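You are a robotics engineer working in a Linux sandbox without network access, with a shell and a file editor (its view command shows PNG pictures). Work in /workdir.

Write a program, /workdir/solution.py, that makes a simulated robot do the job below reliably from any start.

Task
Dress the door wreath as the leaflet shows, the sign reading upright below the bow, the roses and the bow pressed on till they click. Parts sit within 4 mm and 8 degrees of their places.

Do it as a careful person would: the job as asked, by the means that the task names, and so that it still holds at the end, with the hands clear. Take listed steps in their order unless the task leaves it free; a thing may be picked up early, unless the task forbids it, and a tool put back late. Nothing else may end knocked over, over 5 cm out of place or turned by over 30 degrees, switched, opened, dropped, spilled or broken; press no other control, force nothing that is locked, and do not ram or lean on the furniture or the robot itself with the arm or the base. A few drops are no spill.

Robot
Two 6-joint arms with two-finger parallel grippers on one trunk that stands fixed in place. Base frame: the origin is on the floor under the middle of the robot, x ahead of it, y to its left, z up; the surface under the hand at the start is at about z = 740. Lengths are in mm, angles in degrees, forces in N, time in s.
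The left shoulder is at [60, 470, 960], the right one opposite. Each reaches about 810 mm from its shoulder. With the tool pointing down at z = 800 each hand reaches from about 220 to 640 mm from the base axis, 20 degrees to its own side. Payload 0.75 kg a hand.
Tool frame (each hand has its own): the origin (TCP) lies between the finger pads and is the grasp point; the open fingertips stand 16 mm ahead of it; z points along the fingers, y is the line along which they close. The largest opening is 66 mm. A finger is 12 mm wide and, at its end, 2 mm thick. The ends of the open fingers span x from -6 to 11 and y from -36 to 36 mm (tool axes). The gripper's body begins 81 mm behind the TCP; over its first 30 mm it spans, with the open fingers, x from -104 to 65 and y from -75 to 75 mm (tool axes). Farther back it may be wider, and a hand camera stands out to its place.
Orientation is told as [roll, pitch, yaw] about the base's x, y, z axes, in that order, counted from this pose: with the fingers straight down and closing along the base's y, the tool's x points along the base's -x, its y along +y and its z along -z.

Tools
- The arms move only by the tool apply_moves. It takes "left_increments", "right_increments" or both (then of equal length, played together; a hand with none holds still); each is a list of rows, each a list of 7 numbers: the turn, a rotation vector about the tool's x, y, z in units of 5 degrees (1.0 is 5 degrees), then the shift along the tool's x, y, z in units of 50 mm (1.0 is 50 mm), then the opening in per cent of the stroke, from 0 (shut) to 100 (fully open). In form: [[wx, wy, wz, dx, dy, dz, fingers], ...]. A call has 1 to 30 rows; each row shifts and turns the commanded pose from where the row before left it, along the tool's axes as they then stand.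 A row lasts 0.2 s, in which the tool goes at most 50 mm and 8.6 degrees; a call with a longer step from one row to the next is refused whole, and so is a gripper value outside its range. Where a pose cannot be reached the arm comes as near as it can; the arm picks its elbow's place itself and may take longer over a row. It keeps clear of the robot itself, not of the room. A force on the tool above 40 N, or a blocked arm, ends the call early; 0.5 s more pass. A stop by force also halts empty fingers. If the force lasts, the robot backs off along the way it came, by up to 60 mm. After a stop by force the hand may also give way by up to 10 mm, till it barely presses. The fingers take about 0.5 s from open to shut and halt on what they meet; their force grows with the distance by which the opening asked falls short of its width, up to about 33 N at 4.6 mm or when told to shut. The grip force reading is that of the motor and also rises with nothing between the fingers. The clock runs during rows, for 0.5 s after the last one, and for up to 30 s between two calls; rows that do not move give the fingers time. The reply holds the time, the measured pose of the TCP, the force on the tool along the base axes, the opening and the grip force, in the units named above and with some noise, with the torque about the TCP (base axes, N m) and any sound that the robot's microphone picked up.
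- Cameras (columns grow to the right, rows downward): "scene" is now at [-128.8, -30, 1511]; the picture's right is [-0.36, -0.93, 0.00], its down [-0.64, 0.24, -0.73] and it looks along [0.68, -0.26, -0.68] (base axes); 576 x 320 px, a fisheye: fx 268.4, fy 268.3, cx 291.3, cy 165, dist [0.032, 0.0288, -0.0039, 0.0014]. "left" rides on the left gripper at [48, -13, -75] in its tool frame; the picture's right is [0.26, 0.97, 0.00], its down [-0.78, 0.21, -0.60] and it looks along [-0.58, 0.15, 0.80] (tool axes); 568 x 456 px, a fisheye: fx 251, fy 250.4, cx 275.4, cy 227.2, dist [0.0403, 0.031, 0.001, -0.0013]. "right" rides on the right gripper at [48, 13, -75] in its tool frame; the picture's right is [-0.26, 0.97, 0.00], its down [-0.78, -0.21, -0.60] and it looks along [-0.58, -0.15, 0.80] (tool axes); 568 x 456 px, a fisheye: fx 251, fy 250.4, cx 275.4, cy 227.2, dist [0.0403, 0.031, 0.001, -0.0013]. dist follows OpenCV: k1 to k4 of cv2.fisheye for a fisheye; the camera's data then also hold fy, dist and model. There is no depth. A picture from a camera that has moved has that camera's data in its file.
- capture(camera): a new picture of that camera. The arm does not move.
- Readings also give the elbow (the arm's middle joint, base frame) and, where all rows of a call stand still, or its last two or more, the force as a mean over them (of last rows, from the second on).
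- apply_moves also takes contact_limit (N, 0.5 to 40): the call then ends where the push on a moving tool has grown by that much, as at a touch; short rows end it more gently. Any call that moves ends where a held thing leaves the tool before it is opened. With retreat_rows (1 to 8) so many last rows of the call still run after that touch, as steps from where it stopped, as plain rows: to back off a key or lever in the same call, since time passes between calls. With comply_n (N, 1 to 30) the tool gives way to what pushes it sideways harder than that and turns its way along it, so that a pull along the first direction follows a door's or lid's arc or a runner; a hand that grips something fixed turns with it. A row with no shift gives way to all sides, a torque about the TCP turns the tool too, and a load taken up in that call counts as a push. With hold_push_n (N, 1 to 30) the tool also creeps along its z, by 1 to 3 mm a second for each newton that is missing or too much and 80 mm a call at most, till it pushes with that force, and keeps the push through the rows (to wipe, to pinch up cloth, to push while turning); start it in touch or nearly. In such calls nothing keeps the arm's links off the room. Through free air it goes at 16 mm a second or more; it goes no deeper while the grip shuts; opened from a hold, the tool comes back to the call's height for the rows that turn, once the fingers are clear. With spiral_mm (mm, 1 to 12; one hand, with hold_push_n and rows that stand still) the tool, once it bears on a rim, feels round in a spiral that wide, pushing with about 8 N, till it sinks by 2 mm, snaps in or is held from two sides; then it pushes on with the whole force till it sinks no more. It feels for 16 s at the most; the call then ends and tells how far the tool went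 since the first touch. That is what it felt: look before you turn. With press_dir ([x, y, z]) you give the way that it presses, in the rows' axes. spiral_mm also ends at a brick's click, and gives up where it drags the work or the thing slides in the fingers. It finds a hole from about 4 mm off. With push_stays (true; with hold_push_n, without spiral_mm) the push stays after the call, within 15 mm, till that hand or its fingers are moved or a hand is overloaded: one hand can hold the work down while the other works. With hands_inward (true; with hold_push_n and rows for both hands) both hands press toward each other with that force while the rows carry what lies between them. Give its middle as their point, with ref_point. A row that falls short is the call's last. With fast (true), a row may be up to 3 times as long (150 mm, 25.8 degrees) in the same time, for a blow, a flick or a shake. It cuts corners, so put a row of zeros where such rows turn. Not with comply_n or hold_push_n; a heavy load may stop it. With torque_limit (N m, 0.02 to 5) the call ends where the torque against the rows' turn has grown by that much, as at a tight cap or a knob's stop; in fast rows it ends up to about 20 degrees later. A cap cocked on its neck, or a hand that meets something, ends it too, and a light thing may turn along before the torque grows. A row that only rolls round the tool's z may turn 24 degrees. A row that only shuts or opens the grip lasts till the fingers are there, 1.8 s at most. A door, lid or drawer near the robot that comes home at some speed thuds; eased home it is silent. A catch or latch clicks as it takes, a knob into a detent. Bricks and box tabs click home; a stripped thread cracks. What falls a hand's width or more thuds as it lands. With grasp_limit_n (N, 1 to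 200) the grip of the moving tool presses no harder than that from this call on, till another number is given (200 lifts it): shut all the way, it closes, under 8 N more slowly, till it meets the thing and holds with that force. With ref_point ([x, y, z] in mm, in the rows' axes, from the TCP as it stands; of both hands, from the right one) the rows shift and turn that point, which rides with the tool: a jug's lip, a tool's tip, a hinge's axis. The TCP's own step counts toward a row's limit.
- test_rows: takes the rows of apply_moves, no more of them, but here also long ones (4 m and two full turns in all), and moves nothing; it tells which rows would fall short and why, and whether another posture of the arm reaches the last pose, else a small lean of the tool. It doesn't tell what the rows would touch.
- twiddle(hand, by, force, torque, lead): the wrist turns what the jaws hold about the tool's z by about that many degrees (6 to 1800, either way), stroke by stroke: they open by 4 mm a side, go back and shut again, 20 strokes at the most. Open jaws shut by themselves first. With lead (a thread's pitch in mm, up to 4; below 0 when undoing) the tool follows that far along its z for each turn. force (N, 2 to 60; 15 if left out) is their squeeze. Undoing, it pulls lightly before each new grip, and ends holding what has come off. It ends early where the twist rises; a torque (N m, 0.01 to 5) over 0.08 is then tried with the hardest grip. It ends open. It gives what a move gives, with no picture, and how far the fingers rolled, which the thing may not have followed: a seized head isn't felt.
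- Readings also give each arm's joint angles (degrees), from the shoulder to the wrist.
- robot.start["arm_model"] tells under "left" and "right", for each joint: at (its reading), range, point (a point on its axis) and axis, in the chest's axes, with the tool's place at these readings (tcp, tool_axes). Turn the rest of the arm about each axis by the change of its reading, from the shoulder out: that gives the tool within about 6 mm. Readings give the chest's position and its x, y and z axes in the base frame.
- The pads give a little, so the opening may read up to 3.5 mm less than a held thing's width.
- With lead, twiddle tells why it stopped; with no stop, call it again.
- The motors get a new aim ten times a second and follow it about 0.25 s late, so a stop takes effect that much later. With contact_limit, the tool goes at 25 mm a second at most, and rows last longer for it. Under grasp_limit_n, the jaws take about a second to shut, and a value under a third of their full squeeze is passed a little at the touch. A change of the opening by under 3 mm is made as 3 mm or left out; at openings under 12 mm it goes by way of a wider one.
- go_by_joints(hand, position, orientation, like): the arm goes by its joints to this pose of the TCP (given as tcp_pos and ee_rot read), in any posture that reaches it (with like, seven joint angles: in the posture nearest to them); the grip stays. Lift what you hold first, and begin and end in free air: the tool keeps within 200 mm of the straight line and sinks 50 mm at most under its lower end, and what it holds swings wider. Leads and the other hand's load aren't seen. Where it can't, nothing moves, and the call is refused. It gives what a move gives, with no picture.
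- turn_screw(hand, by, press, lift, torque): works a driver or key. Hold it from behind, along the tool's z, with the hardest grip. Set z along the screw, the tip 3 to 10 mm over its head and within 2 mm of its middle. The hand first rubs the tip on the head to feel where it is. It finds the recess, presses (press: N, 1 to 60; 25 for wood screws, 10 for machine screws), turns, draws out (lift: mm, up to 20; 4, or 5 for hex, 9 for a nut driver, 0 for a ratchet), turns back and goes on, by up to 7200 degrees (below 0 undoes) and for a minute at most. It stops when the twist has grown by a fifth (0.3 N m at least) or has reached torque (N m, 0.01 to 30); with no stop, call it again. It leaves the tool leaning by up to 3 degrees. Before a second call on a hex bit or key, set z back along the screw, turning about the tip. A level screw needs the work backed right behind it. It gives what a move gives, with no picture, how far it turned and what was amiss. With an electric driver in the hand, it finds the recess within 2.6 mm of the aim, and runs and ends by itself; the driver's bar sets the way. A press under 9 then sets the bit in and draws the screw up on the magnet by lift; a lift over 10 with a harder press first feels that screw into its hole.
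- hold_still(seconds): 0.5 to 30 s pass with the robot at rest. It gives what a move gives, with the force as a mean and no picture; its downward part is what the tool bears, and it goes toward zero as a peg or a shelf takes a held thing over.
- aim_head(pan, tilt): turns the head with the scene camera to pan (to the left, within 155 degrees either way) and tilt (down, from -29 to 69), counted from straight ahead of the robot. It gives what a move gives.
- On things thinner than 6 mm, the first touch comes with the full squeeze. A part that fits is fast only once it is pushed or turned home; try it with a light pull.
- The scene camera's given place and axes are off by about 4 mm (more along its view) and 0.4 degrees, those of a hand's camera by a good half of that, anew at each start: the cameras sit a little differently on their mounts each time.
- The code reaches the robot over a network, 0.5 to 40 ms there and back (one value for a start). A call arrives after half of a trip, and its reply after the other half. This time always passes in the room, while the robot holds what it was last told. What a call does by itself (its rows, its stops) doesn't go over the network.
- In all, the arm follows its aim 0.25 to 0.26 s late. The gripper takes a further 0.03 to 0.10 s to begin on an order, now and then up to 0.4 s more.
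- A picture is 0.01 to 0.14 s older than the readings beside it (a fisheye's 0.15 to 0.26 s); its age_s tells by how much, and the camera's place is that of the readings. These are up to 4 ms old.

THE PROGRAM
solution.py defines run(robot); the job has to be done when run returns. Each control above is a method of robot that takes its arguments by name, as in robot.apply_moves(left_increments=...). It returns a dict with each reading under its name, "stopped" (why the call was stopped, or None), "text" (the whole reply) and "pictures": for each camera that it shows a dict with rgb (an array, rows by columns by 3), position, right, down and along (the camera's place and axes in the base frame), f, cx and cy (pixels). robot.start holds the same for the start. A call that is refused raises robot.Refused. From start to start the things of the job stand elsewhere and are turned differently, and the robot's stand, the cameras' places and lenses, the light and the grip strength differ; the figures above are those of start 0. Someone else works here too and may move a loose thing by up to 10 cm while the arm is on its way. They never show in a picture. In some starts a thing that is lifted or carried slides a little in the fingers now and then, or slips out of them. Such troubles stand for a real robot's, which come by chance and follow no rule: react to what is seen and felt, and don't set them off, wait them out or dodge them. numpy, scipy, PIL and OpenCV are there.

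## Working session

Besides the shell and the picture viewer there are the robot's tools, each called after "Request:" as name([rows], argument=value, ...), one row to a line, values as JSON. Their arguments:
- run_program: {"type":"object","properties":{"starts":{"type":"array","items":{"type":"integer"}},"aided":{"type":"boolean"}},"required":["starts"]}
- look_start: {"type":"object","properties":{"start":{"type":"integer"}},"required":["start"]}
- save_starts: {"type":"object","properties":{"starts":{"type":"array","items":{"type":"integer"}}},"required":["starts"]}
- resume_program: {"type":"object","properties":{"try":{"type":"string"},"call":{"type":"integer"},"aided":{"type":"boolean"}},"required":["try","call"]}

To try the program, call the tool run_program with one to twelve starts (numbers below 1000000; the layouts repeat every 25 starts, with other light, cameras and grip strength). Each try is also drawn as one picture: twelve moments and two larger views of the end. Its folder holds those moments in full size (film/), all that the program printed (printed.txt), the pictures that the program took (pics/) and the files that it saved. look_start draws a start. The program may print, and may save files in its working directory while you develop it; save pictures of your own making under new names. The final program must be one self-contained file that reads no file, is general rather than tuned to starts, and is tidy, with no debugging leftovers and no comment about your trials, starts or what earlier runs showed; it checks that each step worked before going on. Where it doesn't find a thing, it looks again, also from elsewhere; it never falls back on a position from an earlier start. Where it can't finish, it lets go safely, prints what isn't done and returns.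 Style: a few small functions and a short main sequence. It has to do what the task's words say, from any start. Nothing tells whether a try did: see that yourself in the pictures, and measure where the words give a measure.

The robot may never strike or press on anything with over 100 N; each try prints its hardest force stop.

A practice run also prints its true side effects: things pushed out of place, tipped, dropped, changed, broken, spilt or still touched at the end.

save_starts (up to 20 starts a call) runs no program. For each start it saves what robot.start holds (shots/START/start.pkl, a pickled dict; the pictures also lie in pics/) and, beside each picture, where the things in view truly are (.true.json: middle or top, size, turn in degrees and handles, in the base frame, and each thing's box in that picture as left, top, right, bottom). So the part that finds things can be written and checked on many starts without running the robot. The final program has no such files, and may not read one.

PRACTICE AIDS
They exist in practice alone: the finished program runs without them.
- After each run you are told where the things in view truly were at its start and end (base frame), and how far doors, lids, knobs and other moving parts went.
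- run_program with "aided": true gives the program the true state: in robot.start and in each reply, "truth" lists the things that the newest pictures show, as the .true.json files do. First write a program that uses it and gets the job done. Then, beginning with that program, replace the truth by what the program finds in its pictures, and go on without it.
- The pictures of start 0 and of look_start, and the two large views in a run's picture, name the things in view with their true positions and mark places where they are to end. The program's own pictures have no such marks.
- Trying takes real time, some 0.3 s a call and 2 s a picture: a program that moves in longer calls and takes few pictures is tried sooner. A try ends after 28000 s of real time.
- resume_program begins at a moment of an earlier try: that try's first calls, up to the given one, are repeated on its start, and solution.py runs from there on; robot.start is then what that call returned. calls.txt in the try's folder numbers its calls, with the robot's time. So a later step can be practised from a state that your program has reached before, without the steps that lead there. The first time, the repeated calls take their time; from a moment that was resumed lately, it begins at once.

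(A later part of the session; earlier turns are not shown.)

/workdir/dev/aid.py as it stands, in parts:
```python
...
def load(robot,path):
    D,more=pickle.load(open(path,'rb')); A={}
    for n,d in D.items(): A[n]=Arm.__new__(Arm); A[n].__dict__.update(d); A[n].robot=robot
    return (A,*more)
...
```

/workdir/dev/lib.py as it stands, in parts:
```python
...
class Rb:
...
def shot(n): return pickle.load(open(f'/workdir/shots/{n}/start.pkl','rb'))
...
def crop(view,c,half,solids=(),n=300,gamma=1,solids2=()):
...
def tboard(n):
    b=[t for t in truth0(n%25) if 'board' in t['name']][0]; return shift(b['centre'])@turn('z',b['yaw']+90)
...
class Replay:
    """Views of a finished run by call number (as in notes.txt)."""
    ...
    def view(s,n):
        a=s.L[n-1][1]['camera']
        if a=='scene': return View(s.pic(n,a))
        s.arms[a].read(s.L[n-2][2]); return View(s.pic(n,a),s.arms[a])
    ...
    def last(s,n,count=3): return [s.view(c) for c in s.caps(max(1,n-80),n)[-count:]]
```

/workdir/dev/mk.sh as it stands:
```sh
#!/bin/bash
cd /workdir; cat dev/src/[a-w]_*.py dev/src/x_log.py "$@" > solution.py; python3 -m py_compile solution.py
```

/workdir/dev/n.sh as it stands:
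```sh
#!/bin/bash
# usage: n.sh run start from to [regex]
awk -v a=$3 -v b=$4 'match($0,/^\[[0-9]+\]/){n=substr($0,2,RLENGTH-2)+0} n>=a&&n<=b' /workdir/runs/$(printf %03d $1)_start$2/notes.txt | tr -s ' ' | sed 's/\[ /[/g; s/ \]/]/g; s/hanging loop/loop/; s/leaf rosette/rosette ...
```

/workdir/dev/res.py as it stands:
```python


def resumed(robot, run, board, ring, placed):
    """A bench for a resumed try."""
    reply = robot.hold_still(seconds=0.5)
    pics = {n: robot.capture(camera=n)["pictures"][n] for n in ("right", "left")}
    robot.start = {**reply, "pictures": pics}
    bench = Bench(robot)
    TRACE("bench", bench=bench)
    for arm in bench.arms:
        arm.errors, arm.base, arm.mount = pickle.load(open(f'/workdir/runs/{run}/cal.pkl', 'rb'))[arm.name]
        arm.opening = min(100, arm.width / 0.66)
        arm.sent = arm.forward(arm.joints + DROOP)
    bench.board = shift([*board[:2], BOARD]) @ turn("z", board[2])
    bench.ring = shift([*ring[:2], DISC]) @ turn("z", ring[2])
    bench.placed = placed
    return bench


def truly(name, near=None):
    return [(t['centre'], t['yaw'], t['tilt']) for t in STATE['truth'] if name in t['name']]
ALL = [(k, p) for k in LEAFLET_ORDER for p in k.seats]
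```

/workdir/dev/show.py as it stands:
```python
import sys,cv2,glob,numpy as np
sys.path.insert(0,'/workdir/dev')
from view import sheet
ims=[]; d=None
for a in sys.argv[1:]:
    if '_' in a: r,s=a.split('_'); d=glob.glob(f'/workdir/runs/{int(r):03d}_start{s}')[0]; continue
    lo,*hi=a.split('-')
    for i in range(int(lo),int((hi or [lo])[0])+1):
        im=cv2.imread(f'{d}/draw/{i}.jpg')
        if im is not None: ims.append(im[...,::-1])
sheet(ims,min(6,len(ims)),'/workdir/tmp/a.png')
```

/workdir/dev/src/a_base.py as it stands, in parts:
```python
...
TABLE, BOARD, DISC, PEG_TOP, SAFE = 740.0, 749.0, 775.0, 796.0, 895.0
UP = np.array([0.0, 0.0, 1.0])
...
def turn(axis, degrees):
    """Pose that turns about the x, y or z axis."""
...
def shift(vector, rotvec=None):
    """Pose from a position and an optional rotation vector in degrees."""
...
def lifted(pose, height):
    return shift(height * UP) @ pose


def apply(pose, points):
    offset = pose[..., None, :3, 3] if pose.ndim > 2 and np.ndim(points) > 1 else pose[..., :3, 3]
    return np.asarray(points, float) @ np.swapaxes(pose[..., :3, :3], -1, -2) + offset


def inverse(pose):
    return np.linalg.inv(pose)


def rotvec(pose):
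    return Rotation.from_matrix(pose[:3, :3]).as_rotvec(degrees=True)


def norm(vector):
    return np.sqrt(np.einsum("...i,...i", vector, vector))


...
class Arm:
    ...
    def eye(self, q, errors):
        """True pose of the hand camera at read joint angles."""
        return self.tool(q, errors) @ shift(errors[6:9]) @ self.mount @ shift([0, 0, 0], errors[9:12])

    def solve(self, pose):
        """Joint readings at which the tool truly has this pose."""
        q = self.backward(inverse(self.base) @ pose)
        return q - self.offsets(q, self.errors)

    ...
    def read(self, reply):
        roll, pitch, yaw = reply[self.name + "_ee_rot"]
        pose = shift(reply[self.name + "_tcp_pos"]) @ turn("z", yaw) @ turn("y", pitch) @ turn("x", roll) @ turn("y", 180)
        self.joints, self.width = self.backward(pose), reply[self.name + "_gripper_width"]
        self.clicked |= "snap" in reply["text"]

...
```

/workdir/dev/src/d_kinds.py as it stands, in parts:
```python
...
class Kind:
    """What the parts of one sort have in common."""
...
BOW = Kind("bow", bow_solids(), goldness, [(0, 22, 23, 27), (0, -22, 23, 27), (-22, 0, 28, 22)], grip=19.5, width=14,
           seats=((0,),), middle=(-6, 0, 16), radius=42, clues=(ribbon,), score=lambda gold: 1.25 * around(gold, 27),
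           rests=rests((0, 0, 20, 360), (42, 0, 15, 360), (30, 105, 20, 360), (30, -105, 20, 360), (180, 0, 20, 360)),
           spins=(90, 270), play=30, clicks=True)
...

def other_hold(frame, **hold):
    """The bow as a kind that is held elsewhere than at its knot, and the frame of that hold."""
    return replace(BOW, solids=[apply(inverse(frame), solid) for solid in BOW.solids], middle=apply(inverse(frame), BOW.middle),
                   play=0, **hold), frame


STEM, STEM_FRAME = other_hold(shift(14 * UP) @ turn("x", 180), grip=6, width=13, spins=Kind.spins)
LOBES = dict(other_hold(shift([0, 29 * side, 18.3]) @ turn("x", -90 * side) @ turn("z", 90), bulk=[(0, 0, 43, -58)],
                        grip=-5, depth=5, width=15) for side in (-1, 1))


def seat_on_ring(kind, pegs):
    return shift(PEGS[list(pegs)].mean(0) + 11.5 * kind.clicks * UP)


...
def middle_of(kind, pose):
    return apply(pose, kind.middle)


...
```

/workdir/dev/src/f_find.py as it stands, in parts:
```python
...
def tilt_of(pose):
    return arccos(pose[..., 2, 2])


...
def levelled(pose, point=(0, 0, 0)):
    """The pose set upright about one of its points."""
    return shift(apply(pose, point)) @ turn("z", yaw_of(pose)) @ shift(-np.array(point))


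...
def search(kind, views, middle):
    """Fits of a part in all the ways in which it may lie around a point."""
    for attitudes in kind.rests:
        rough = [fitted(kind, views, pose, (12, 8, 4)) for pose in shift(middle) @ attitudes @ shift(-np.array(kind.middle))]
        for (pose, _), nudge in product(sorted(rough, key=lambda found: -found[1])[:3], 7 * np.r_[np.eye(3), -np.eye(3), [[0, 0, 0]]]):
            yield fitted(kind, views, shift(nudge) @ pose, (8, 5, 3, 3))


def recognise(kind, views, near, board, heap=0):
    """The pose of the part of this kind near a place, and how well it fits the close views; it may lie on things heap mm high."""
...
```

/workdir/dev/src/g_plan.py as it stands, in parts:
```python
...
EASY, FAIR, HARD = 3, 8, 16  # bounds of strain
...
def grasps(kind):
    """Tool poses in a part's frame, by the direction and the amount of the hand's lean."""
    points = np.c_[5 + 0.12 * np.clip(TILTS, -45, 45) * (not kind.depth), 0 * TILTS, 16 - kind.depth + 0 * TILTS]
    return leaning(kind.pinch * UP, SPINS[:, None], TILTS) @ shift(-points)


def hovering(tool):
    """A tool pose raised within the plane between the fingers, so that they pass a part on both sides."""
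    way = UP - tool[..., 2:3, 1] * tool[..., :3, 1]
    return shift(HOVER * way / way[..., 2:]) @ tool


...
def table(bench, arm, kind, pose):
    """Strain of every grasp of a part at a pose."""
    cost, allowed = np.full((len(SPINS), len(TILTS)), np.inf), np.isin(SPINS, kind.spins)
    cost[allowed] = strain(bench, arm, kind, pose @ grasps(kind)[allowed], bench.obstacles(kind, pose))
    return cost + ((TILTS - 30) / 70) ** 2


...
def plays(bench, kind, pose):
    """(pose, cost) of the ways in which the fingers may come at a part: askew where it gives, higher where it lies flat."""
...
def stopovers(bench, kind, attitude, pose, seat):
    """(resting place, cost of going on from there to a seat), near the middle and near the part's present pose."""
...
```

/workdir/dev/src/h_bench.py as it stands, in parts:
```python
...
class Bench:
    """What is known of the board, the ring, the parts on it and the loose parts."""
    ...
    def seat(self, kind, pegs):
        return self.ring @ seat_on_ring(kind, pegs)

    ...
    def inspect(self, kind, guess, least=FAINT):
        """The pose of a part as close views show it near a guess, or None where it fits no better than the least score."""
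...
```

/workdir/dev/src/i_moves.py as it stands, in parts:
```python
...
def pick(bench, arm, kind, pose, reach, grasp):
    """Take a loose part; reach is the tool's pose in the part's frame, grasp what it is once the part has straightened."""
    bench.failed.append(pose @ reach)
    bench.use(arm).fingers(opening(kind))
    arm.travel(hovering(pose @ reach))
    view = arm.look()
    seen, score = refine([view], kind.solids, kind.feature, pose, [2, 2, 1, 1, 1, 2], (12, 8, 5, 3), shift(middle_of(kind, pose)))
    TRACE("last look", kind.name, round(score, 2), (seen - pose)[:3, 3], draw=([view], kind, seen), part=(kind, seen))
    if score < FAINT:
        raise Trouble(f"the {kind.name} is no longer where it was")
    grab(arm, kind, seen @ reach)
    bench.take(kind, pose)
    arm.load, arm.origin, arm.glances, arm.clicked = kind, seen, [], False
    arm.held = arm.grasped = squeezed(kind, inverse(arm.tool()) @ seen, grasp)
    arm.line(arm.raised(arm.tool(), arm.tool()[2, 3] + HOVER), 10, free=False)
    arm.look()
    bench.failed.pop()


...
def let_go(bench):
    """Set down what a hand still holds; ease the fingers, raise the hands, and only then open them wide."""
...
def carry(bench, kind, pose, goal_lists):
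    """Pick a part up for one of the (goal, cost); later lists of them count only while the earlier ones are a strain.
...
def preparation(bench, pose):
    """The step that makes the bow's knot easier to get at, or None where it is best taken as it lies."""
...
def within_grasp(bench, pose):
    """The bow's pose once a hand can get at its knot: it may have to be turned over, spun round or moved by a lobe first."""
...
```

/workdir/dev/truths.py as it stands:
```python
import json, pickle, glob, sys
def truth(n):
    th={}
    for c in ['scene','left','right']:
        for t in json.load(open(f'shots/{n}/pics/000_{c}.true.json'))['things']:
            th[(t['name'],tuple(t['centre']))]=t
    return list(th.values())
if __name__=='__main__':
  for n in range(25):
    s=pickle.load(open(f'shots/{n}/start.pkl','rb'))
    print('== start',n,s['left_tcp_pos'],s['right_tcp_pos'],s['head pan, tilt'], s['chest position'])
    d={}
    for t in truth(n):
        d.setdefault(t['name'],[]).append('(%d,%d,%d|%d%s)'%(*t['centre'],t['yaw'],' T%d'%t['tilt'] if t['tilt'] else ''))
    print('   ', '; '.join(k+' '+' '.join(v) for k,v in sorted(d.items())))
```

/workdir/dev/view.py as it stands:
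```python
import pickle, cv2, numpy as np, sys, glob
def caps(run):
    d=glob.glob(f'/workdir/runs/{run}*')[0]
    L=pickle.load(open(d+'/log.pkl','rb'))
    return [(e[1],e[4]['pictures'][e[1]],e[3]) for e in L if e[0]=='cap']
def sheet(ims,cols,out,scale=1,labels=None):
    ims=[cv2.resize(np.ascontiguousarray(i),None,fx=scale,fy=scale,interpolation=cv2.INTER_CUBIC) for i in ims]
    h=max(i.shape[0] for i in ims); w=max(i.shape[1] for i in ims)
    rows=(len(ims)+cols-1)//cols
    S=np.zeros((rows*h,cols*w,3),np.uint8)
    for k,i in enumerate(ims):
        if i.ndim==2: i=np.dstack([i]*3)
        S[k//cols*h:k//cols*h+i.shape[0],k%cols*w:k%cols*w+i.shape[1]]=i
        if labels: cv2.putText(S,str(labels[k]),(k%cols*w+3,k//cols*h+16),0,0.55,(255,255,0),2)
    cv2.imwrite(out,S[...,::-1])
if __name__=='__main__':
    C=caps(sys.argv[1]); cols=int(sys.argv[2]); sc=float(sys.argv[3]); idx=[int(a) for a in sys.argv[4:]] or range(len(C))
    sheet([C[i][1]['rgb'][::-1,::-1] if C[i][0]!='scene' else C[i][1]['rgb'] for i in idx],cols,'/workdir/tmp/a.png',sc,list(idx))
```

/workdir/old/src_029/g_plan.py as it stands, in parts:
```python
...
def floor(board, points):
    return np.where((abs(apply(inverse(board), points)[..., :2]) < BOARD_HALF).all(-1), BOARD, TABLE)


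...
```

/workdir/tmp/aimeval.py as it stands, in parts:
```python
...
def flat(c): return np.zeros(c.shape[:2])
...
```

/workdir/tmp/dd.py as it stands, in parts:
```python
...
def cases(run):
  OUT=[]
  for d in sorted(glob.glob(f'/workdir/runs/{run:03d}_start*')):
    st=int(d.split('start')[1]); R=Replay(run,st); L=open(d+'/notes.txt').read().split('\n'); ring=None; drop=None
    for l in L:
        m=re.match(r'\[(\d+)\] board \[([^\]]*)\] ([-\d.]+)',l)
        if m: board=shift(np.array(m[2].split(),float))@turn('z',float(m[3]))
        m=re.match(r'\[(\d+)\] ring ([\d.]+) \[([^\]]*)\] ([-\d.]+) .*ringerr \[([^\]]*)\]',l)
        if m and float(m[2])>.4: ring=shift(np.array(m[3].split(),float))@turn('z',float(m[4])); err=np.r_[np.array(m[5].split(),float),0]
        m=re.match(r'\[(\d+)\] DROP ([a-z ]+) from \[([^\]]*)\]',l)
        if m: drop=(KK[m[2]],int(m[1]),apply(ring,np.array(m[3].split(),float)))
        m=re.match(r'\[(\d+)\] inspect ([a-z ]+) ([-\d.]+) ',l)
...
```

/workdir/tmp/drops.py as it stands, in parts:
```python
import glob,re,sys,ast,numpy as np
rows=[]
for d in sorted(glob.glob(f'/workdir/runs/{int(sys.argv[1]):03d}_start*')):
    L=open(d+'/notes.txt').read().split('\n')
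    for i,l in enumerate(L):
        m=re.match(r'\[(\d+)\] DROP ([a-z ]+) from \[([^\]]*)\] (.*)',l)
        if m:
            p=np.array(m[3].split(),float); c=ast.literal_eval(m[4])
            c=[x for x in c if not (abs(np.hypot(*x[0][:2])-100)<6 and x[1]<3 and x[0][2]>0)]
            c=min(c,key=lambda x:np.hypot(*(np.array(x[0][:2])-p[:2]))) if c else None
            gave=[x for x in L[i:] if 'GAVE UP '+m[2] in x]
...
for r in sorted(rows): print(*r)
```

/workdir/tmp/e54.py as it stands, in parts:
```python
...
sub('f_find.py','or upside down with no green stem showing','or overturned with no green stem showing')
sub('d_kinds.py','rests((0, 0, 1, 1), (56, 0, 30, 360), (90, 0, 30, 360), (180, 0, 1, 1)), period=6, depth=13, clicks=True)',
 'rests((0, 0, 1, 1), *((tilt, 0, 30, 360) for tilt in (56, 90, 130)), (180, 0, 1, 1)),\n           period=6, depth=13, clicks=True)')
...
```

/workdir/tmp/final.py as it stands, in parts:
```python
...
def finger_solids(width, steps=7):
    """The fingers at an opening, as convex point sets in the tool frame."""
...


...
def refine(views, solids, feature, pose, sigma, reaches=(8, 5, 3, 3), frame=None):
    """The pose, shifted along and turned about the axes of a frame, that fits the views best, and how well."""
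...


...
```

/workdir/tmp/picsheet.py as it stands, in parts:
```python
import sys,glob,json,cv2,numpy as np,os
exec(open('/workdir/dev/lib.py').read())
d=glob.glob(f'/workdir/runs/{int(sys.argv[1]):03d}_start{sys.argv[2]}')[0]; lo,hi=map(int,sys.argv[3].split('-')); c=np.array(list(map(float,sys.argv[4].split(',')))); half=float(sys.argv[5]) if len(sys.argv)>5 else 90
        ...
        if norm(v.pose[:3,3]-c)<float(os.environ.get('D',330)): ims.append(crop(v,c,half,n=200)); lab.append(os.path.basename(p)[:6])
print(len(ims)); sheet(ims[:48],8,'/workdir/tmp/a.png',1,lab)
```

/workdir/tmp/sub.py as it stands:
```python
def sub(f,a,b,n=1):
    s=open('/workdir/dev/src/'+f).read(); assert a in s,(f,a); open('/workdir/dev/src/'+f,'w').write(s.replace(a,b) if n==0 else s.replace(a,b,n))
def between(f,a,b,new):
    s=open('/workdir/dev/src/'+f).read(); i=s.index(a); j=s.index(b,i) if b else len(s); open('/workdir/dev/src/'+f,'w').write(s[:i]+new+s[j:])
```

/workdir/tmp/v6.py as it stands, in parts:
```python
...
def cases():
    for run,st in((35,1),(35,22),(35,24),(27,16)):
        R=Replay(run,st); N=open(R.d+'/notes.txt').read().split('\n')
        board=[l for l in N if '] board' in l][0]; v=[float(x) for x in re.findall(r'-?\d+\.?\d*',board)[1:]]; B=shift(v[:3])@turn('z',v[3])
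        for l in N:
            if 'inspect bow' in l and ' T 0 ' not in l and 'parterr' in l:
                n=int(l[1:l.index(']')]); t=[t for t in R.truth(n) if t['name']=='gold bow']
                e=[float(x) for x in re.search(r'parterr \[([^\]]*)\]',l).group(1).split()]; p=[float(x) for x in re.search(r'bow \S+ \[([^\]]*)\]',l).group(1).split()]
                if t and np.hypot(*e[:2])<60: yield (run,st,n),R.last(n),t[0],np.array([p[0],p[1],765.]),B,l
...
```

```bash
cd /workdir; cat > tmp/b1.py <<'EOF'
exec(open('/workdir/dev/lib.py').read())
import re
ims=[]
for st in map(int,sys.argv[2].split(',')):
    R=Replay(int(sys.argv[1]),st); N=open(R.d+'/notes.txt').read().split('\n')
    num=lambda key:[int(l[1:l.index(']')]) for l in N if key in l][0]
    l=[l for l in N if 'inspect bow' in l][0]; m=re.search(r'\[ *([-\d.]+) +([-\d.]+) +([-\d.]+) *\] (\d+) ([-\d]+)',l[6:]); P=shift(list(map(float,m.groups()[:3])))@turn('z',float(m.group(5)))
    vs=[R.view(num('last look')),R.view(num('PEEK hover'))]
    a=R.L[num('PEEK settled')-1][1]['camera']; v=R.view(num('PEEK settled')); T=v.tool; w=R.arms[a].width
    P1,s=refine(vs[:1],BOW.solids,BOW.feature,P,[2,2,1,1,1,2],(12,8,5,3),shift(middle_of(BOW,P)))
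    P2,s=refine([v],BOW.solids,BOW.feature,P1,[2,2,4,1,1,2],(12,8,5,3),shift(middle_of(BOW,P)))
    c=[(11,-w/2,16),(11,w/2,16)]
    print(st,round(w),'tips in bow (last look)',apply(inverse(P1)@T,c).round(1).tolist(),'(settled view)',apply(inverse(P2)@T,c).round(1).tolist(),round(s,2))
    ims.append(crop(v,middle_of(BOW,P),60,[apply(P1,s) for s in BOW.solids],400,solids2=[apply(T,s) for s in finger_solids(w)]))
sheet(ims,4,'tmp/a.png')
EOF
python3 tmp/b1.py 54 90,115,15,65,140,165,190,215
```

```text
90 34 tips in bow (last look) [[16.8, -3.1, 21.1], [-16.2, 2.8, 15.4]] (settled view) [[17.0, -2.5, 20.6], [-16.0, 3.8, 15.0]] 0.3
115 34 tips in bow (last look) [[16.2, -2.6, 22.3], [-16.6, 3.5, 16.6]] (settled view) [[16.6, -1.8, 22.5], [-16.2, 4.5, 16.8]] 0.3
15 34 tips in bow (last look) [[16.3, -0.1, 22.1], [-17.2, -0.0, 16.3]] (settled view) [[17.1, 0.7, 24.0], [-16.4, 0.6, 18.1]] 0.36
65 34 tips in bow (last look) [[17.1, -2.1, 21.4], [-15.8, 3.6, 15.5]] (settled view) [[17.5, -1.0, 23.6], [-15.3, 4.7, 17.2]] 0.29
140 34 tips in bow (last look) [[16.2, 0.1, 23.0], [-17.3, 0.1, 17.1]] (settled view) [[16.6, 1.3, 24.7], [-16.9, 1.2, 19.1]] 0.36
165 34 tips in bow (last look) [[16.9, -3.7, 21.2], [-16.2, 2.4, 15.6]] (settled view) [[16.4, -3.0, 21.7], [-16.7, 3.5, 16.4]] 0.3Traceback (most recent call last):
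  File "/workdir/tmp/b1.py", line 8, in <module>
    vs=[R.view(num('last look')),R.view(num('PEEK hover'))]
                                 ~~~~~~^^^^^^^^^^^^^^^^^^^
  File "<string>", line 66, in view
  File "/workdir/dev/src/a_base.py", line 165, in read
    roll, pitch, yaw = reply[self.name + "_ee_rot"]
                       ~~~~~^^^^^^^^^^^^^^^^^^^^^^^
KeyError: 'right_ee_rot'
```

View /workdir/tmp/a.png

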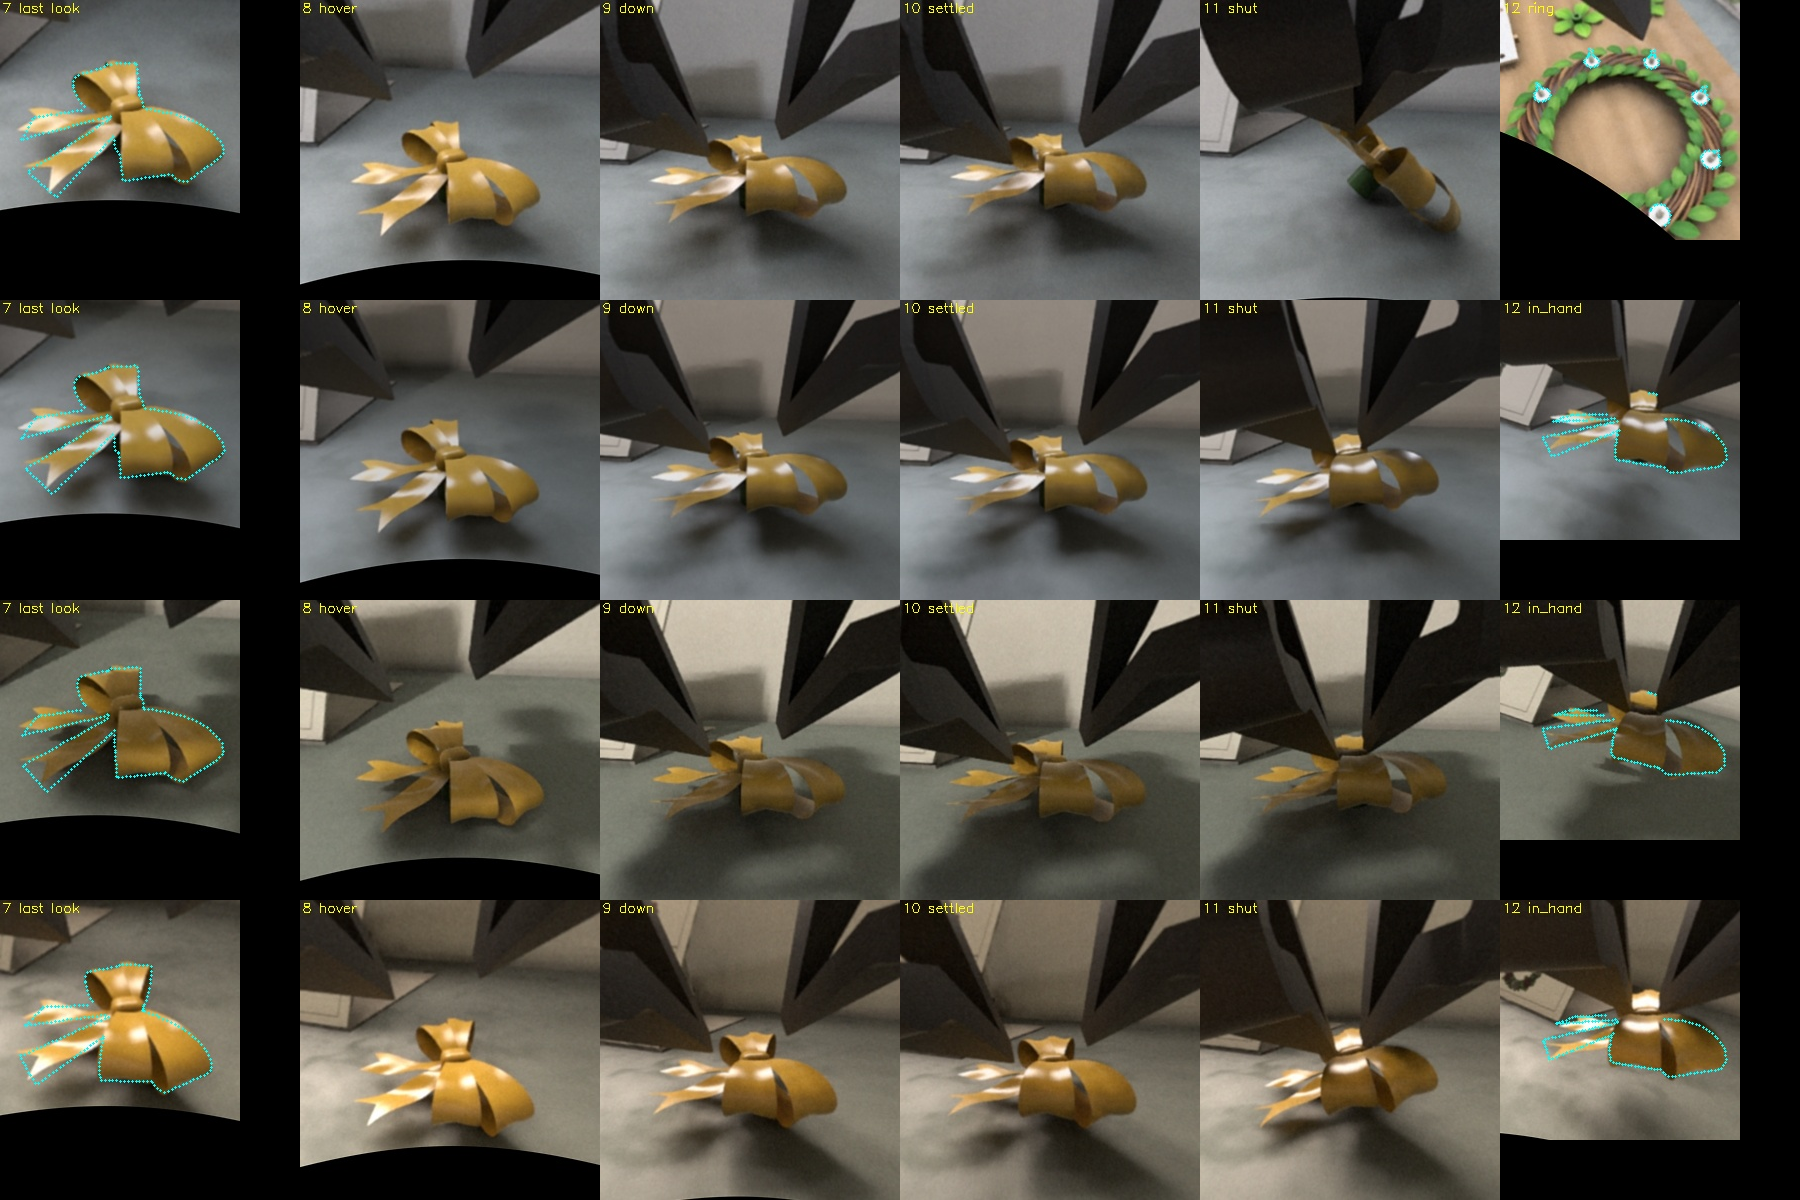

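```bash
cd /workdir; cat > tmp/b2.py <<'EOF'
exec(open('/workdir/dev/lib.py').read())
R=Replay(54,90)
b=Bench(Rb(shot(0))); b.arms=[R.arms['right'],R.arms['left']]; b.board=tboard(15); b.ring=shift([490,86,DISC])
arm=b.arms[0]
for P in (shift([758.5,-228.4,744.7])@turn('z',-54),shift([761,-228.4,743.7])@turn('z',-54)):
  A=range(-30,31,10)
  C=np.array([(table(b,arm,BOW,aim)).min() for aim,e in plays(b,BOW,P)]).reshape(7,7); print(C.round(1))
  for i,(aim,e) in enumerate(plays(b,BOW,P)):
    t=table(b,arm,BOW,aim)
    if t.min()<16:
        G=aim@grasps(BOW).reshape(-1,4,4)[t.argmin()]; print(A[i//7],A[i%7],round(t.min(),1),round(e,1),arm.solve(G).round(),arm.solve(hovering(G)).round(),round(180-tilt_of(G)))
print(shot(0)['arm_model']['right'])
EOF
python3 tmp/b2.py; grep -hE "plan bow|grab bow|TROUBLE.*bow" runs/04[5-9]*/notes.txt runs/050*/notes.txt | grep -E "grab|TROUBLE" | awk '{print $2,$3,$4}' | sort | uniq -c | sort -k4 -n | tr '\n' ';'
```

```text
[[ inf  inf  inf 11.2  8.9  9.7  inf]
 [ inf  inf  9.6 11.7  9.1  inf  inf]
 [ inf 10.1  8.4  9.6  inf  inf  inf]
 [ 9.5  9.3 10.2 12.1  inf  inf  inf]
 [ 8.4 11.9  8.9  inf  inf  inf  inf]
 [ 9.   9.9  inf  inf  inf  inf  inf]
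 [12.5  inf  inf  inf  inf  inf  inf]]
-30 0 11.2 6.0 [ 22.  67.  46. -35.  19.   4.] [ 24.  62.  50. -36.  21.   7.] 52
-30 10 8.9 6.7 [ 20.  67.  45.  -6.  19. -31.] [ 22.  61.  51. -10.  19. -27.] 50
-30 20 9.7 8.7 [ 16.  67.  45.  33.  21. -77.] [ 18.  60.  54.  32.  19. -76.] 51
-20 -10 9.6 3.3 [ 22.  66.  49. -41.  15.  24.] [ 23.  62.  51. -39.  17.  22.] 54
-20 0 11.7 2.7 [ 20.  68.  42.  -7.  22. -16.] [ 21.  63.  45.  -9.  24. -14.] 48
-20 10 9.1 3.3 [ 15.  66.  50.  53.  17. -83.] [ 16.  61.  54.  49.  17. -79.] 56
-10 -20 10.1 3.3 [ 22.  68.  45. -37.  20.  34.] [ 23.  64.  46. -34.  22.  31.] 52
-10 -10 8.4 1.3 [20. 67. 47. -6. 16. -3.] [20. 63. 49. -7. 18. -2.] 52
-10 0 9.6 0.7 [ 16.  66.  50.  47.  14. -64.] [ 17.  62.  53.  41.  15. -57.] 56
0 -30 9.5 6.0 [ 23.  67.  48. -51.  18.  62.] [ 23.  63.  49. -46.  20.  56.] 55
0 -20 9.3 2.7 [ 20.  67.  44. -11.  19.  15.] [ 20.  64.  46. -10.  22.  14.] 50
0 -10 10.2 0.7 [ 17.  68.  43.  18.  21. -20.] [ 17.  64.  45.  16.  23. -18.] 50
0 0 12.1 0.0 [ 14.  68.  45.  51.  22. -60.] [ 14.  64.  47.  47.  24. -55.] 55
10 -30 8.4 6.7 [ 21.  66.  48. -26.  15.  45.] [ 20.  62.  50. -22.  16.  40.] 53
10 -20 11.9 3.3 [17. 68. 42. 13. 22. -1.] [17. 64. 43. 12. 25. -1.] 49
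10 -10 8.9 1.3 [ 15.  67.  52.  76.  15. -70.] [ 14.  63.  54.  67.  16. -62.] 60
20 -30 9.0 8.7 [18. 67. 48.  5. 14. 21.] [17. 62. 51.  7. 16. 18.] 52
20 -20 9.9 5.3 [ 15.  68.  47.  41.  18. -22.] [ 14.  64.  49.  39.  20. -20.] 54
30 -30 12.5 12.0 [16. 68. 47. 31. 17.  2.] [14. 63. 50. 33. 19. -0.] 53
[[ inf  inf  inf 14.1 11.  12.3  inf]
 [ inf  inf 11.1 10.5 10.8  inf  inf]
 [ inf 12.9 10.   9.4  inf  inf  inf]
 [11.4 12.  12.4  inf  inf  inf  inf]
 [ 9.6 12.2 10.3  inf  inf  inf  inf]
 [10.  12.6  inf  inf  inf  inf  inf]
 [ inf  inf  inf  inf  inf  inf  inf]]
-30 0 14.1 6.0 [ 22.  68.  44. -33.  19.   3.] [ 24.  63.  48. -35.  21.   5.] 52
-30 10 11.0 6.7 [ 20.  68.  44.  -6.  19. -32.] [ 21.  62.  50.  -9.  19. -27.] 50
-30 20 12.3 8.7 [ 16.  68.  44.  32.  22. -76.] [ 17.  61.  52.  31.  20. -75.] 51
-20 -10 11.1 3.3 [ 22.  67.  47. -39.  15.  22.] [ 23.  63.  49. -37.  17.  21.] 54
-20 0 10.5 2.7 [ 19.  67.  47.   1.  14. -25.] [ 20.  62.  51.  -2.  15. -21.] 53
-20 10 10.8 3.3 [ 15.  67.  48.  51.  17. -81.] [ 16.  62.  53.  48.  17. -78.] 56
-10 -20 12.9 3.3 [ 22.  68.  44. -35.  20.  32.] [ 23.  65.  45. -33.  23.  30.] 52
-10 -10 10.0 1.3 [19. 67. 45. -6. 16. -4.] [20. 63. 47. -7. 19. -3.] 52
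-10 0 9.4 0.7 [ 16.  67.  49.  45.  15. -62.] [ 17.  62.  52.  40.  15. -56.] 56
0 -30 11.4 6.0 [ 23.  68.  46. -49.  19.  60.] [ 23.  64.  48. -45.  20.  55.] 55
0 -20 12.0 2.7 [ 20.  68.  43. -10.  20.  14.] [20. 64. 44. -9. 23. 13.] 50
0 -10 12.4 0.7 [ 17.  67.  49.  34.  13. -36.] [ 17.  63.  50.  29.  15. -31.] 55
10 -30 9.6 6.7 [ 20.  67.  47. -25.  15.  43.] [ 20.  63.  49. -21.  17.  39.] 53
10 -20 12.2 3.3 [18. 67. 48. 19. 13. -7.] [17. 63. 50. 17. 15. -6.] 54
10 -10 10.3 1.3 [ 15.  67.  51.  73.  15. -68.] [ 14.  63.  52.  65.  16. -60.] 60
20 -30 10.0 8.7 [18. 67. 46.  5. 15. 21.] [17. 63. 49.  7. 16. 18.] 52
20 -20 12.6 5.3 [ 15.  68.  45.  40.  18. -20.] [ 14.  64.  47.  37.  21. -18.] 54
{'at': [11.71, 2.92, 0.0, 83.91, -0.09, 94.13, 11.53], 'range': [[-175.0, 175.0], [-104.0, 70.0], [0.0, 0.0], [2.0, 178.0], [-175.0, 175.0], [-105.0, 126.0], [-175.0, 175.0]], 'point': [[60.0, -470.0, -48.0], [60.0, -470.0, 0.0], [60.0, -470.0, 0.0], [133.2, -454.8, 296.6], [328.8, -414.3, 307.6], [426.5, -394.0, 313.2], [424.8, -394.6, 208.4]], 'axis': [[0.0, 0.0, 1.0], [-0.203, 0.9792, 0.0], [0.0, 0.0, 0.0], [-0.203, 0.9792, 0.0], [0.9777, 0.2026, 0.0553], [-0.2029, 0.9792, -0.0016], [-0.0161, -0.005, -0.9999]], 'slides': [False, False, False, False, False, False, False], 'tcp': [423.4, -395.0, 113.4], 'tool_axes': [[-0.9999, -0.0022, 0.0154], [-0.0023, 1.0, -0.005], [-0.0153, -0.005, -0.9999]]}
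      5 TROUBLE the bow;      1 grab bow 12.6;      6 grab bow 12.7;     20 grab bow 12.8;     12 grab bow 12.9;      6 grab bow 13.0;      2 grab bow 13.1;      2 grab bow 13.3;      1 grab bow 13.4;      1 grab bow 13.5;      1 grab bow 13.6;      1 grab bow 13.7;      1 grab bow 15.4;
```

```bash
cd /workdir; W=170 dev/n.sh 54 90 178 215 "inspect|within|spin|plan|TROUBLE"; cat > tmp/e.py <<'EOF'
exec(open('tmp/sub.py').read())
between('g_plan.py','def plays(','def distrust','''def plays(bench, kind, pose):
    """(pose, cost) of the ways in which the fingers may come at a part: askew where it gives, higher where it lies flat.

    The upright bow topples where a finger comes in low among its tails."""
    upright, angles = tilt_of(pose) < 7, range(-kind.play, kind.play + 1, 10)
    pose = levelled(pose) if upright else pose
    pose = lifted(pose, max(0, floor(bench.board, pose[:3, 3]) + 1 + 1.2 * kind.depth - apply(pose, kind.pinch * UP)[2]))
    return [(pose @ shift((kind.grip - max(a, 0) / 7) * UP, [0, a, b]) @ shift(-kind.grip * UP),
             (a * a + b * b) / 150 + FAIR * (upright and a < 0)) for a in angles for b in angles]


''')
EOF
python3 tmp/e.py; cat > tmp/b3.py <<'EOF'
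exec(open('/workdir/dev/lib.py').read())
import re
R=Replay(54,90); N=open(R.d+'/notes.txt').read().split('\n')
b=Bench(Rb(shot(0))); b.arms=[R.arms['right'],R.arms['left']]; b.board=tboard(15); b.ring=shift([490,86,DISC])
n=[int(l[1:l.index(']')]) for l in N if 'inspect bow' in l][1]
P,s=recognise(BOW,R.last(n),np.array([758,-240,760.]),b.board); print(P.round(2),s); pickle.dump(P,open('tmp/P90.pkl','wb'))
arm=b.arms[0]
for k,f in LOBES.items():
    k2=replace(k,play=30); print(apply(P@f,[0,0,0]).round(),norm((apply(P@f,[0,0,0])-arm.shoulder)[:2]))
    print(np.array([(table(b,arm,k2,aim)).min() for aim,e in plays(b,k2,P@f)]).reshape(7,7).round(1))
print(np.array([(table(b,arm,BOW,aim)).min() for aim,e in plays(b,BOW,P)]).reshape(7,7).round(1))
EOF
python3 tmp/b3.py
```

```text
[212] inspect bow 0.38 [760.6 -230.9 749.3] 47 -57 parterr [-3.8 19.2 19.3] T 48 yaw 1 #15
[212] within grasp [15.7 inf inf 20.6 22 inf inf inf inf inf inf]
[212] plan bow 72 None inf
[212] plan bow 144 None inf
[212] plan daring bow 144 None inf
[212] plan daring bow 144 None inf
[212] TROUBLE the bow is out of reach
[[   0.36    0.84    0.4   760.35]
 [  -0.57    0.54   -0.62 -231.03]
 [  -0.74   -0.      0.68  749.43]
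 [   0.      0.      0.      1.  ]] 0.3819594561016617
[ 743. -258.  762.] 715.3525299261801
[[ 7.7  inf  inf  inf  inf  inf  inf]
 [ 6.1 10.7  inf  inf  inf  inf  inf]
 [ 5.3  6.3  inf  inf  inf  inf  inf]
 [ 4.6  5.4  8.2  inf  inf  inf  inf]
 [ 4.8  5.3  5.6  9.1  inf  inf  inf]
 [ 9.3  5.4  5.1  5.3  7.4  inf  inf]
 [ inf  inf  8.2  4.6  4.5  5.8  inf]]
[ 792. -227.  762.] 771.4177028843948
[[inf inf inf inf inf inf inf]
 [inf inf inf inf inf inf inf]
 [inf inf inf inf inf inf inf]
 [inf inf inf inf inf inf inf]
 [inf inf inf inf inf inf inf]
 [inf inf inf inf inf inf inf]
 [inf inf inf inf inf inf inf]]
[[ inf  inf  inf  inf  inf  inf  inf]
 [ inf 11.8  inf  inf  inf  inf  inf]
 [ inf  inf  inf  inf  inf  inf  inf]
 [ inf  inf  inf  inf  inf  inf  inf]
 [ inf  inf  inf  inf  inf  inf  inf]
 [ inf  inf  inf  inf  inf  inf  inf]
 [ inf  inf  inf  inf  inf  inf  inf]]
```

```bash
cd /workdir; cat > tmp/e.py <<'EOF'
exec(open('tmp/sub.py').read())
between('d_kinds.py','def other_hold(','def seat_on_ring','''def other_hold(frame, **hold):
    """The bow as a kind that is held elsewhere than at its knot, and the frame of that hold."""
    solids = [apply(inverse(frame), solid) for solid in BOW.solids]
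    return replace(BOW, solids=solids, middle=apply(inverse(frame), BOW.middle), **hold), frame


STEM, STEM_FRAME = other_hold(shift(14 * UP) @ turn("x", 180), grip=6, width=13, spins=Kind.spins, play=0)
LOBES = dict(other_hold(shift([0, 29 * side, 18.3]) @ turn("x", -90 * side) @ turn("z", 90), bulk=[(0, 0, 43, -58)],
                        grip=-5, depth=5, width=15) for side in (-1, 1))


''')
EOF
python3 tmp/e.py; cat > tmp/b4.py <<'EOF'
exec(open('/workdir/dev/lib.py').read())
R=Replay(54,90)
b=Bench(Rb(shot(0))); b.arms=[R.arms['right'],R.arms['left']]; b.board=tboard(15); b.ring=shift([420,30,DISC])
def TRACE(*a,**k):
    if a[0] in('within grasp','plan','plan daring'): print('  ',*a)
class Stop(Exception): pass
def pick(bench, arm, kind, pose, reach, grasp): print('   pick',kind.width,'askew',rotvec(reach@inverse(grasp)).round(),arm.solve(pose@reach).round(),'lean',round(180-tilt_of(pose@reach))); raise Stop
P=pickle.load(open('tmp/P90.pkl','rb'))
for name,Q in [('tipped',P),('upright',shift([758.5,-228.4,744.7])@turn('z',-54))]+[(f'tipped turned {a}',shift(P[:3,3])@turn('z',a)@shift(-P[:3,3])@P) for a in (-40,40,90,180,270)]:
    print(name); t=time.time(); step=preparation(b,Q)
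    try:
        if step and step.func is not spin_bow: step()
        elif step: print('   spin',step.args[-1])
        else: carry(b,BOW,Q,(stopovers(b,BOW,a,Q,b.seat(BOW,(0,))) for a in (np.eye(4),Q)))
    except Stop: pass
    except Trouble as e: print('   ',e)
    print('   t',round(time.time()-t,1))
EOF
python3 tmp/b4.py
```

```text
tipped
   within grasp [17.1  14.97   inf 21.12 22.38   inf   inf   inf   inf   inf   inf]
   plan bow 72 right 31.4
   pick 15 askew [ -0.   0. -20.] [ 20.  64.  50. -23.  24.  -1.] lean 45
   t 2.8
upright
   within grasp [10.27 23.48   inf   inf   inf   inf 12.48   inf   inf   inf   inf]
   plan bow 72 right 17.3
   plan bow 144 right 17.3
   pick 14 askew [ -0.   0. -10.] [ 17.  68.  43.  18.  21. -20.] lean 50
   t 6.3
tipped turned -40
   within grasp [ 7.47 20.41   inf 21.62 21.47 21.03 21.13   inf   inf   inf   inf]
   plan bow 72 right 13.7
   plan bow 144 right 13.7
   pick 14 askew [  0. -10. -10.] [17. 66. 49.  5. 17. 48.] lean 50
   t 6.1
tipped turned 40
   within grasp [  inf 16.47   inf   inf   inf   inf   inf   inf   inf   inf   inf]
   plan bow 72 right 23.1
   pick 15 askew [ 0. -0.  0.] [ 15.  67.  48.  20.  17. -84.] lean 50
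   t 3.0
tipped turned 90
   within grasp [inf inf inf inf inf inf inf inf inf inf inf]
   plan bow 72 None inf
   plan bow 144 None inf
   plan daring bow 144 None inf
   plan daring bow 144 None inf
    the bow is out of reach
   t 5.2
tipped turned 180
   within grasp [11.66   inf 17.4    inf   inf   inf   inf 25.59 22.21 21.49 21.32]
   plan bow 72 right 18.6
   plan bow 144 right 18.6
   pick 14 askew [  0. -10.  20.] [ 20.  66.  47.   3.  17. -50.] lean 50
   t 6.2
tipped turned 270
   within grasp [ 5.09   inf   inf   inf 25.59 22.21 21.49 22.38   inf   inf   inf]
   plan bow 72 right 10.8
   plan bow 144 right 10.8
   pick 14 askew [ 0.  0. -0.] [16. 64. 51. 21. 20. 61.] lean 48
   t 6.7
```

```bash
cd /workdir; echo 'def report(amiss): pass' >> dev/bowonly.py; cat > dev/e21.py <<'EOF'

def main(robot):
    bench=resumed(robot,'054_start90',(497,86,0),(490.6,86,0),[])
    bench.released[BOW]=[shift([760,-235,745])]
    for attempt in range(2):
        try:
            pose=within_grasp(bench,bench.inspect(BOW,shift([760,-235,745])))
            print('pose',pose[:3,3],tilt_of(pose)); break
        except Trouble as trouble:
            TRACE("TROUBLE",trouble); let_go(bench)
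EOF
dev/mk.sh dev/bowonly.py dev/res.py dev/e21.py; sed -n 176,184p runs/054_start90/calls.txt
```

```text
176 239.1 s apply_moves
177 239.1 s capture
178 241.3 s apply_moves
179 243.6 s apply_moves
180 244.8 s apply_moves
181 245.7 s apply_moves
182 248.0 s apply_moves
183 248.8 s apply_moves
184 249.7 s apply_moves
```

Request:
resume_program(try="054_start90", call=184, aided=true)

```text
start 90: the program ran to its end; ended at 348 s after 65 calls; force stops 0; side effects: none; picture: runs/055_start90/film.png
truly, at the start (base frame, mm): vine ring middle [490.0, 80.0, 772.0], turned -90.0 degrees; leaf rosette middle [664.0, 445.0, 754.0], turned -23.0 degrees; leaf rosette middle [617.0, 291.0, 754.0], turned -65.0 degrees; leaf rosette middle [522.0, 437.0, 754.0], turned 82.0 degrees; leaf rosette middle [504.0, 294.0, 754.0], turned -15.0 degrees; welcome sign middle [380.0, 345.0, 761.0], turned -90.0 degrees; hanging loop middle [600.0, -115.0, 754.0], turned -118.0 degrees; red rose head middle [346.0, -96.0, 771.0], turned 113.0 degrees; red rose head middle [456.0, -187.0, 771.0], turned 121.0 degrees; red rose head middle [585.0, -381.0, 762.0], turned -70.0 degrees; red rose head middle [351.0, -178.0, 771.0], turned -11.0 degrees; white rose head middle [297.0, -256.0, 758.0], turned -135.0 degrees; white rose head middle [450.0, -110.0, 769.0], turned -90.0 degrees; white rose head middle [399.0, -374.0, 760.0], turned -3.0 degrees; gold bow middle [748.0, -226.0, 754.0], turned -145.0 degrees; wreath board middle [495.0, 80.0, 749.0], turned -90.0 degrees
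truly, at the end (base frame, mm): vine ring middle [490.0, 80.0, 772.0], turned -90.0 degrees; leaf rosette middle [664.0, 445.0, 754.0], turned -23.0 degrees; leaf rosette middle [617.0, 291.0, 754.0], turned -65.0 degrees; leaf rosette middle [522.0, 437.0, 754.0], turned 82.0 degrees; leaf rosette middle [504.0, 294.0, 754.0], turned -15.0 degrees; welcome sign middle [380.0, 345.0, 761.0], turned -90.0 degrees; hanging loop middle [600.0, -115.0, 754.0], turned -118.0 degrees; red rose head middle [346.0, -96.0, 771.0], turned 113.0 degrees; red rose head middle [456.0, -187.0, 771.0], turned 121.0 degrees; red rose head middle [585.0, -381.0, 762.0], turned -70.0 degrees; red rose head middle [351.0, -178.0, 771.0], turned -11.0 degrees; white rose head middle [297.0, -256.0, 758.0], turned -135.0 degrees; white rose head middle [450.0, -110.0, 769.0], turned -90.0 degrees; white rose head middle [399.0, -374.0, 760.0], turned -3.0 degrees; gold bow middle [607.0, -270.0, 773.0], turned -178.0 degrees; folded pink t-shirt middle [495.0, 625.0, 771.0], turned -89.0 degrees
35 the bow lies badly in the fingers
Traceback (most recent call last):
  File "solution.py", line 1800, in run
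    try: main(spy)
         ~~~~^^^^^
  File "solution.py", line 1867, in main
    print('pose',pose[:3,3],tilt_of(pose)); break
                 ~~~~^^^^^^
TypeError: 'NoneType' object is not subscriptable
```

```bash
cd /workdir; cut -c1-190 runs/055_start90/notes.txt | head -30; python3 dev/show.py 55_90 1-12
```

```text
[3] bench
[14] inspect bow 0.38 [ 760.7 -230.7  749.3] 48 -58 parterr [-3.7 19.4 19.3] T 48 yaw 0 #3
[14] within grasp [16.5 14.7  inf 20.8 22.1  inf  inf  inf  inf  inf  inf]
[14] plan bow 72 right 31.1
[20] last look bow 0.37 [-1.4 -0.1 -0.4] #4
[20] AIM bow 15 [ 745.9 -257.7  758.3] lean 49 [ 22.2  64.5  52.  -46.4  23.7  16.4]
[23] PEEK hover [([759.0, -240.0, 764.0], -149.0, 48)] tips [ 734.5 -239.7  789.2] #5
[25] PEEK down [([759.0, -240.0, 764.0], -149.0, 48)] tips [ 748.2 -258.5  762.8] #6
[25] settle 0 [ 2.3 -0.8  4.5]
[26] settle 1 [ 2.6 -2.2  4.7]
[29] PEEK settled [([759.0, -240.0, 764.0], -149.0, 48)] tips [ 745.6 -257.4  758.4] #7
[32] PEEK shut [([761.0, -243.0, 767.0], -148.0, 57)] tips [ 748.1 -261.   759.3] #8
[32] grab bow 15.1 [ 2.2 -3.4  1. ] [ 21.9  64.4  52.2 -47.4  23.1  16.8]
[35] in_hand bow 0.36 [1.2 0.5 0.3] [-2.1  0.1  1.4] #9
[35] goal 0 inf
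[35] TROUBLE the bow lies badly in the fingers
[36] put back 95 6.5 [ 579.3 -279.6  768.6]
[40] in_hand bow 0.46 [1.3 0.5 0.3] [-2.3  0.1  1.3] #10
[65] inspect bow 0.01 [ 751.8 -213.2  747.7] 0 161 parterr [144.4  68.8   8.7] T 48 yaw -111 #13
[65] Traceback (most recent call last):
  File "solution.py", line 1800, in run
    try: main(spy)
         ~~~~^^^^^
  File "solution.py", line 1867, in main
    print('pose',pose[:3,3],tilt_of(pose)); break
                 ~~~~^^^^^^
TypeError: 'NoneType' object is not subscriptable

[65] real time 86.77573895454407 cpu 50.486701267 pictures 15
```

View /workdir/tmp/a.png

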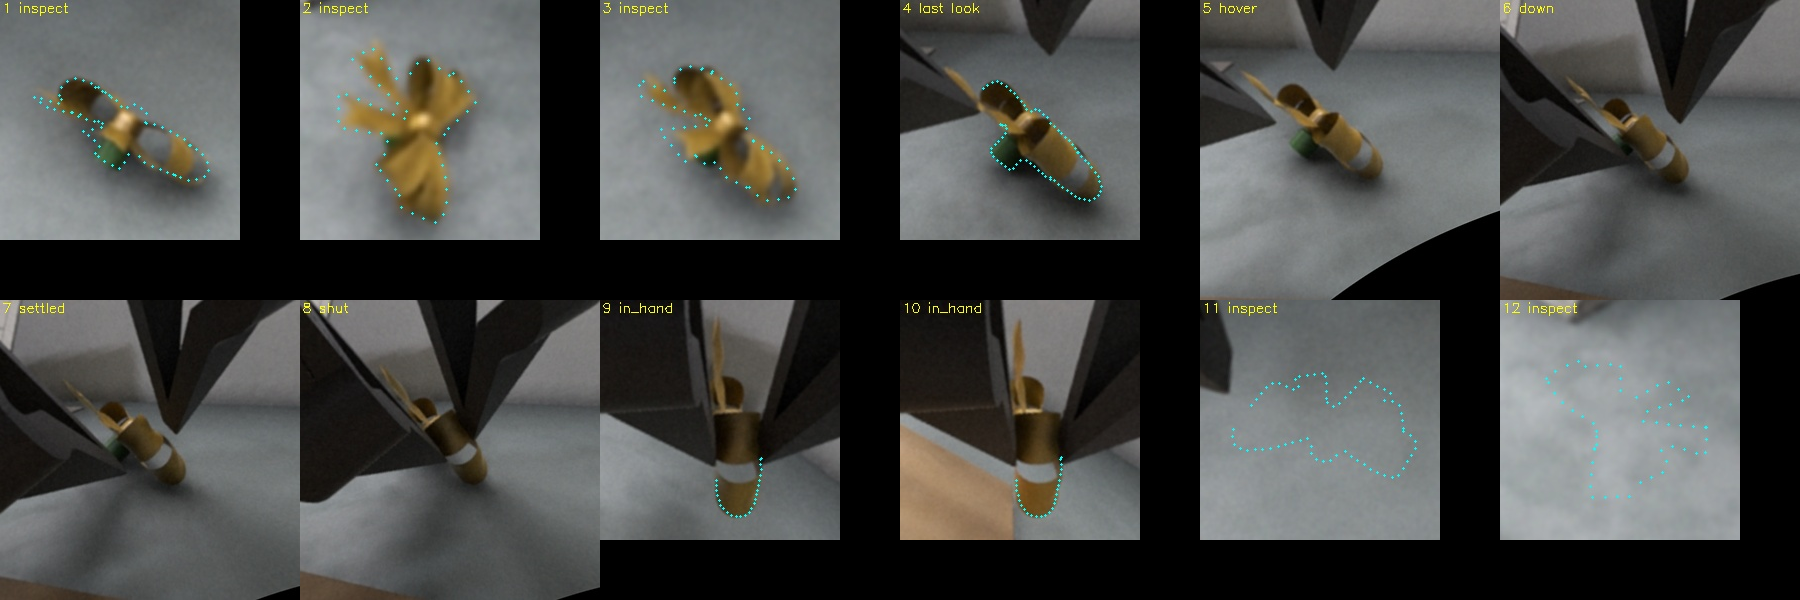

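```bash
cd /workdir; sed -i 's/^DROPKINDS=.*/DROPKINDS=(LOOP,RED,WHITE)/; s/KEEP\[.limit.\]=3200/KEEP["limit"]=2700/' dev/drops.py; echo >> dev/drops.py; dev/mk.sh dev/drops.py; cp -r dev/src old/src_056; tail -3 solution.py
```

```text
                if amiss[kind,pegs]: say('GAVE UP',kind.name,pegs,amiss[kind,pegs])
DROPKINDS=(LOOP,RED,WHITE)
```

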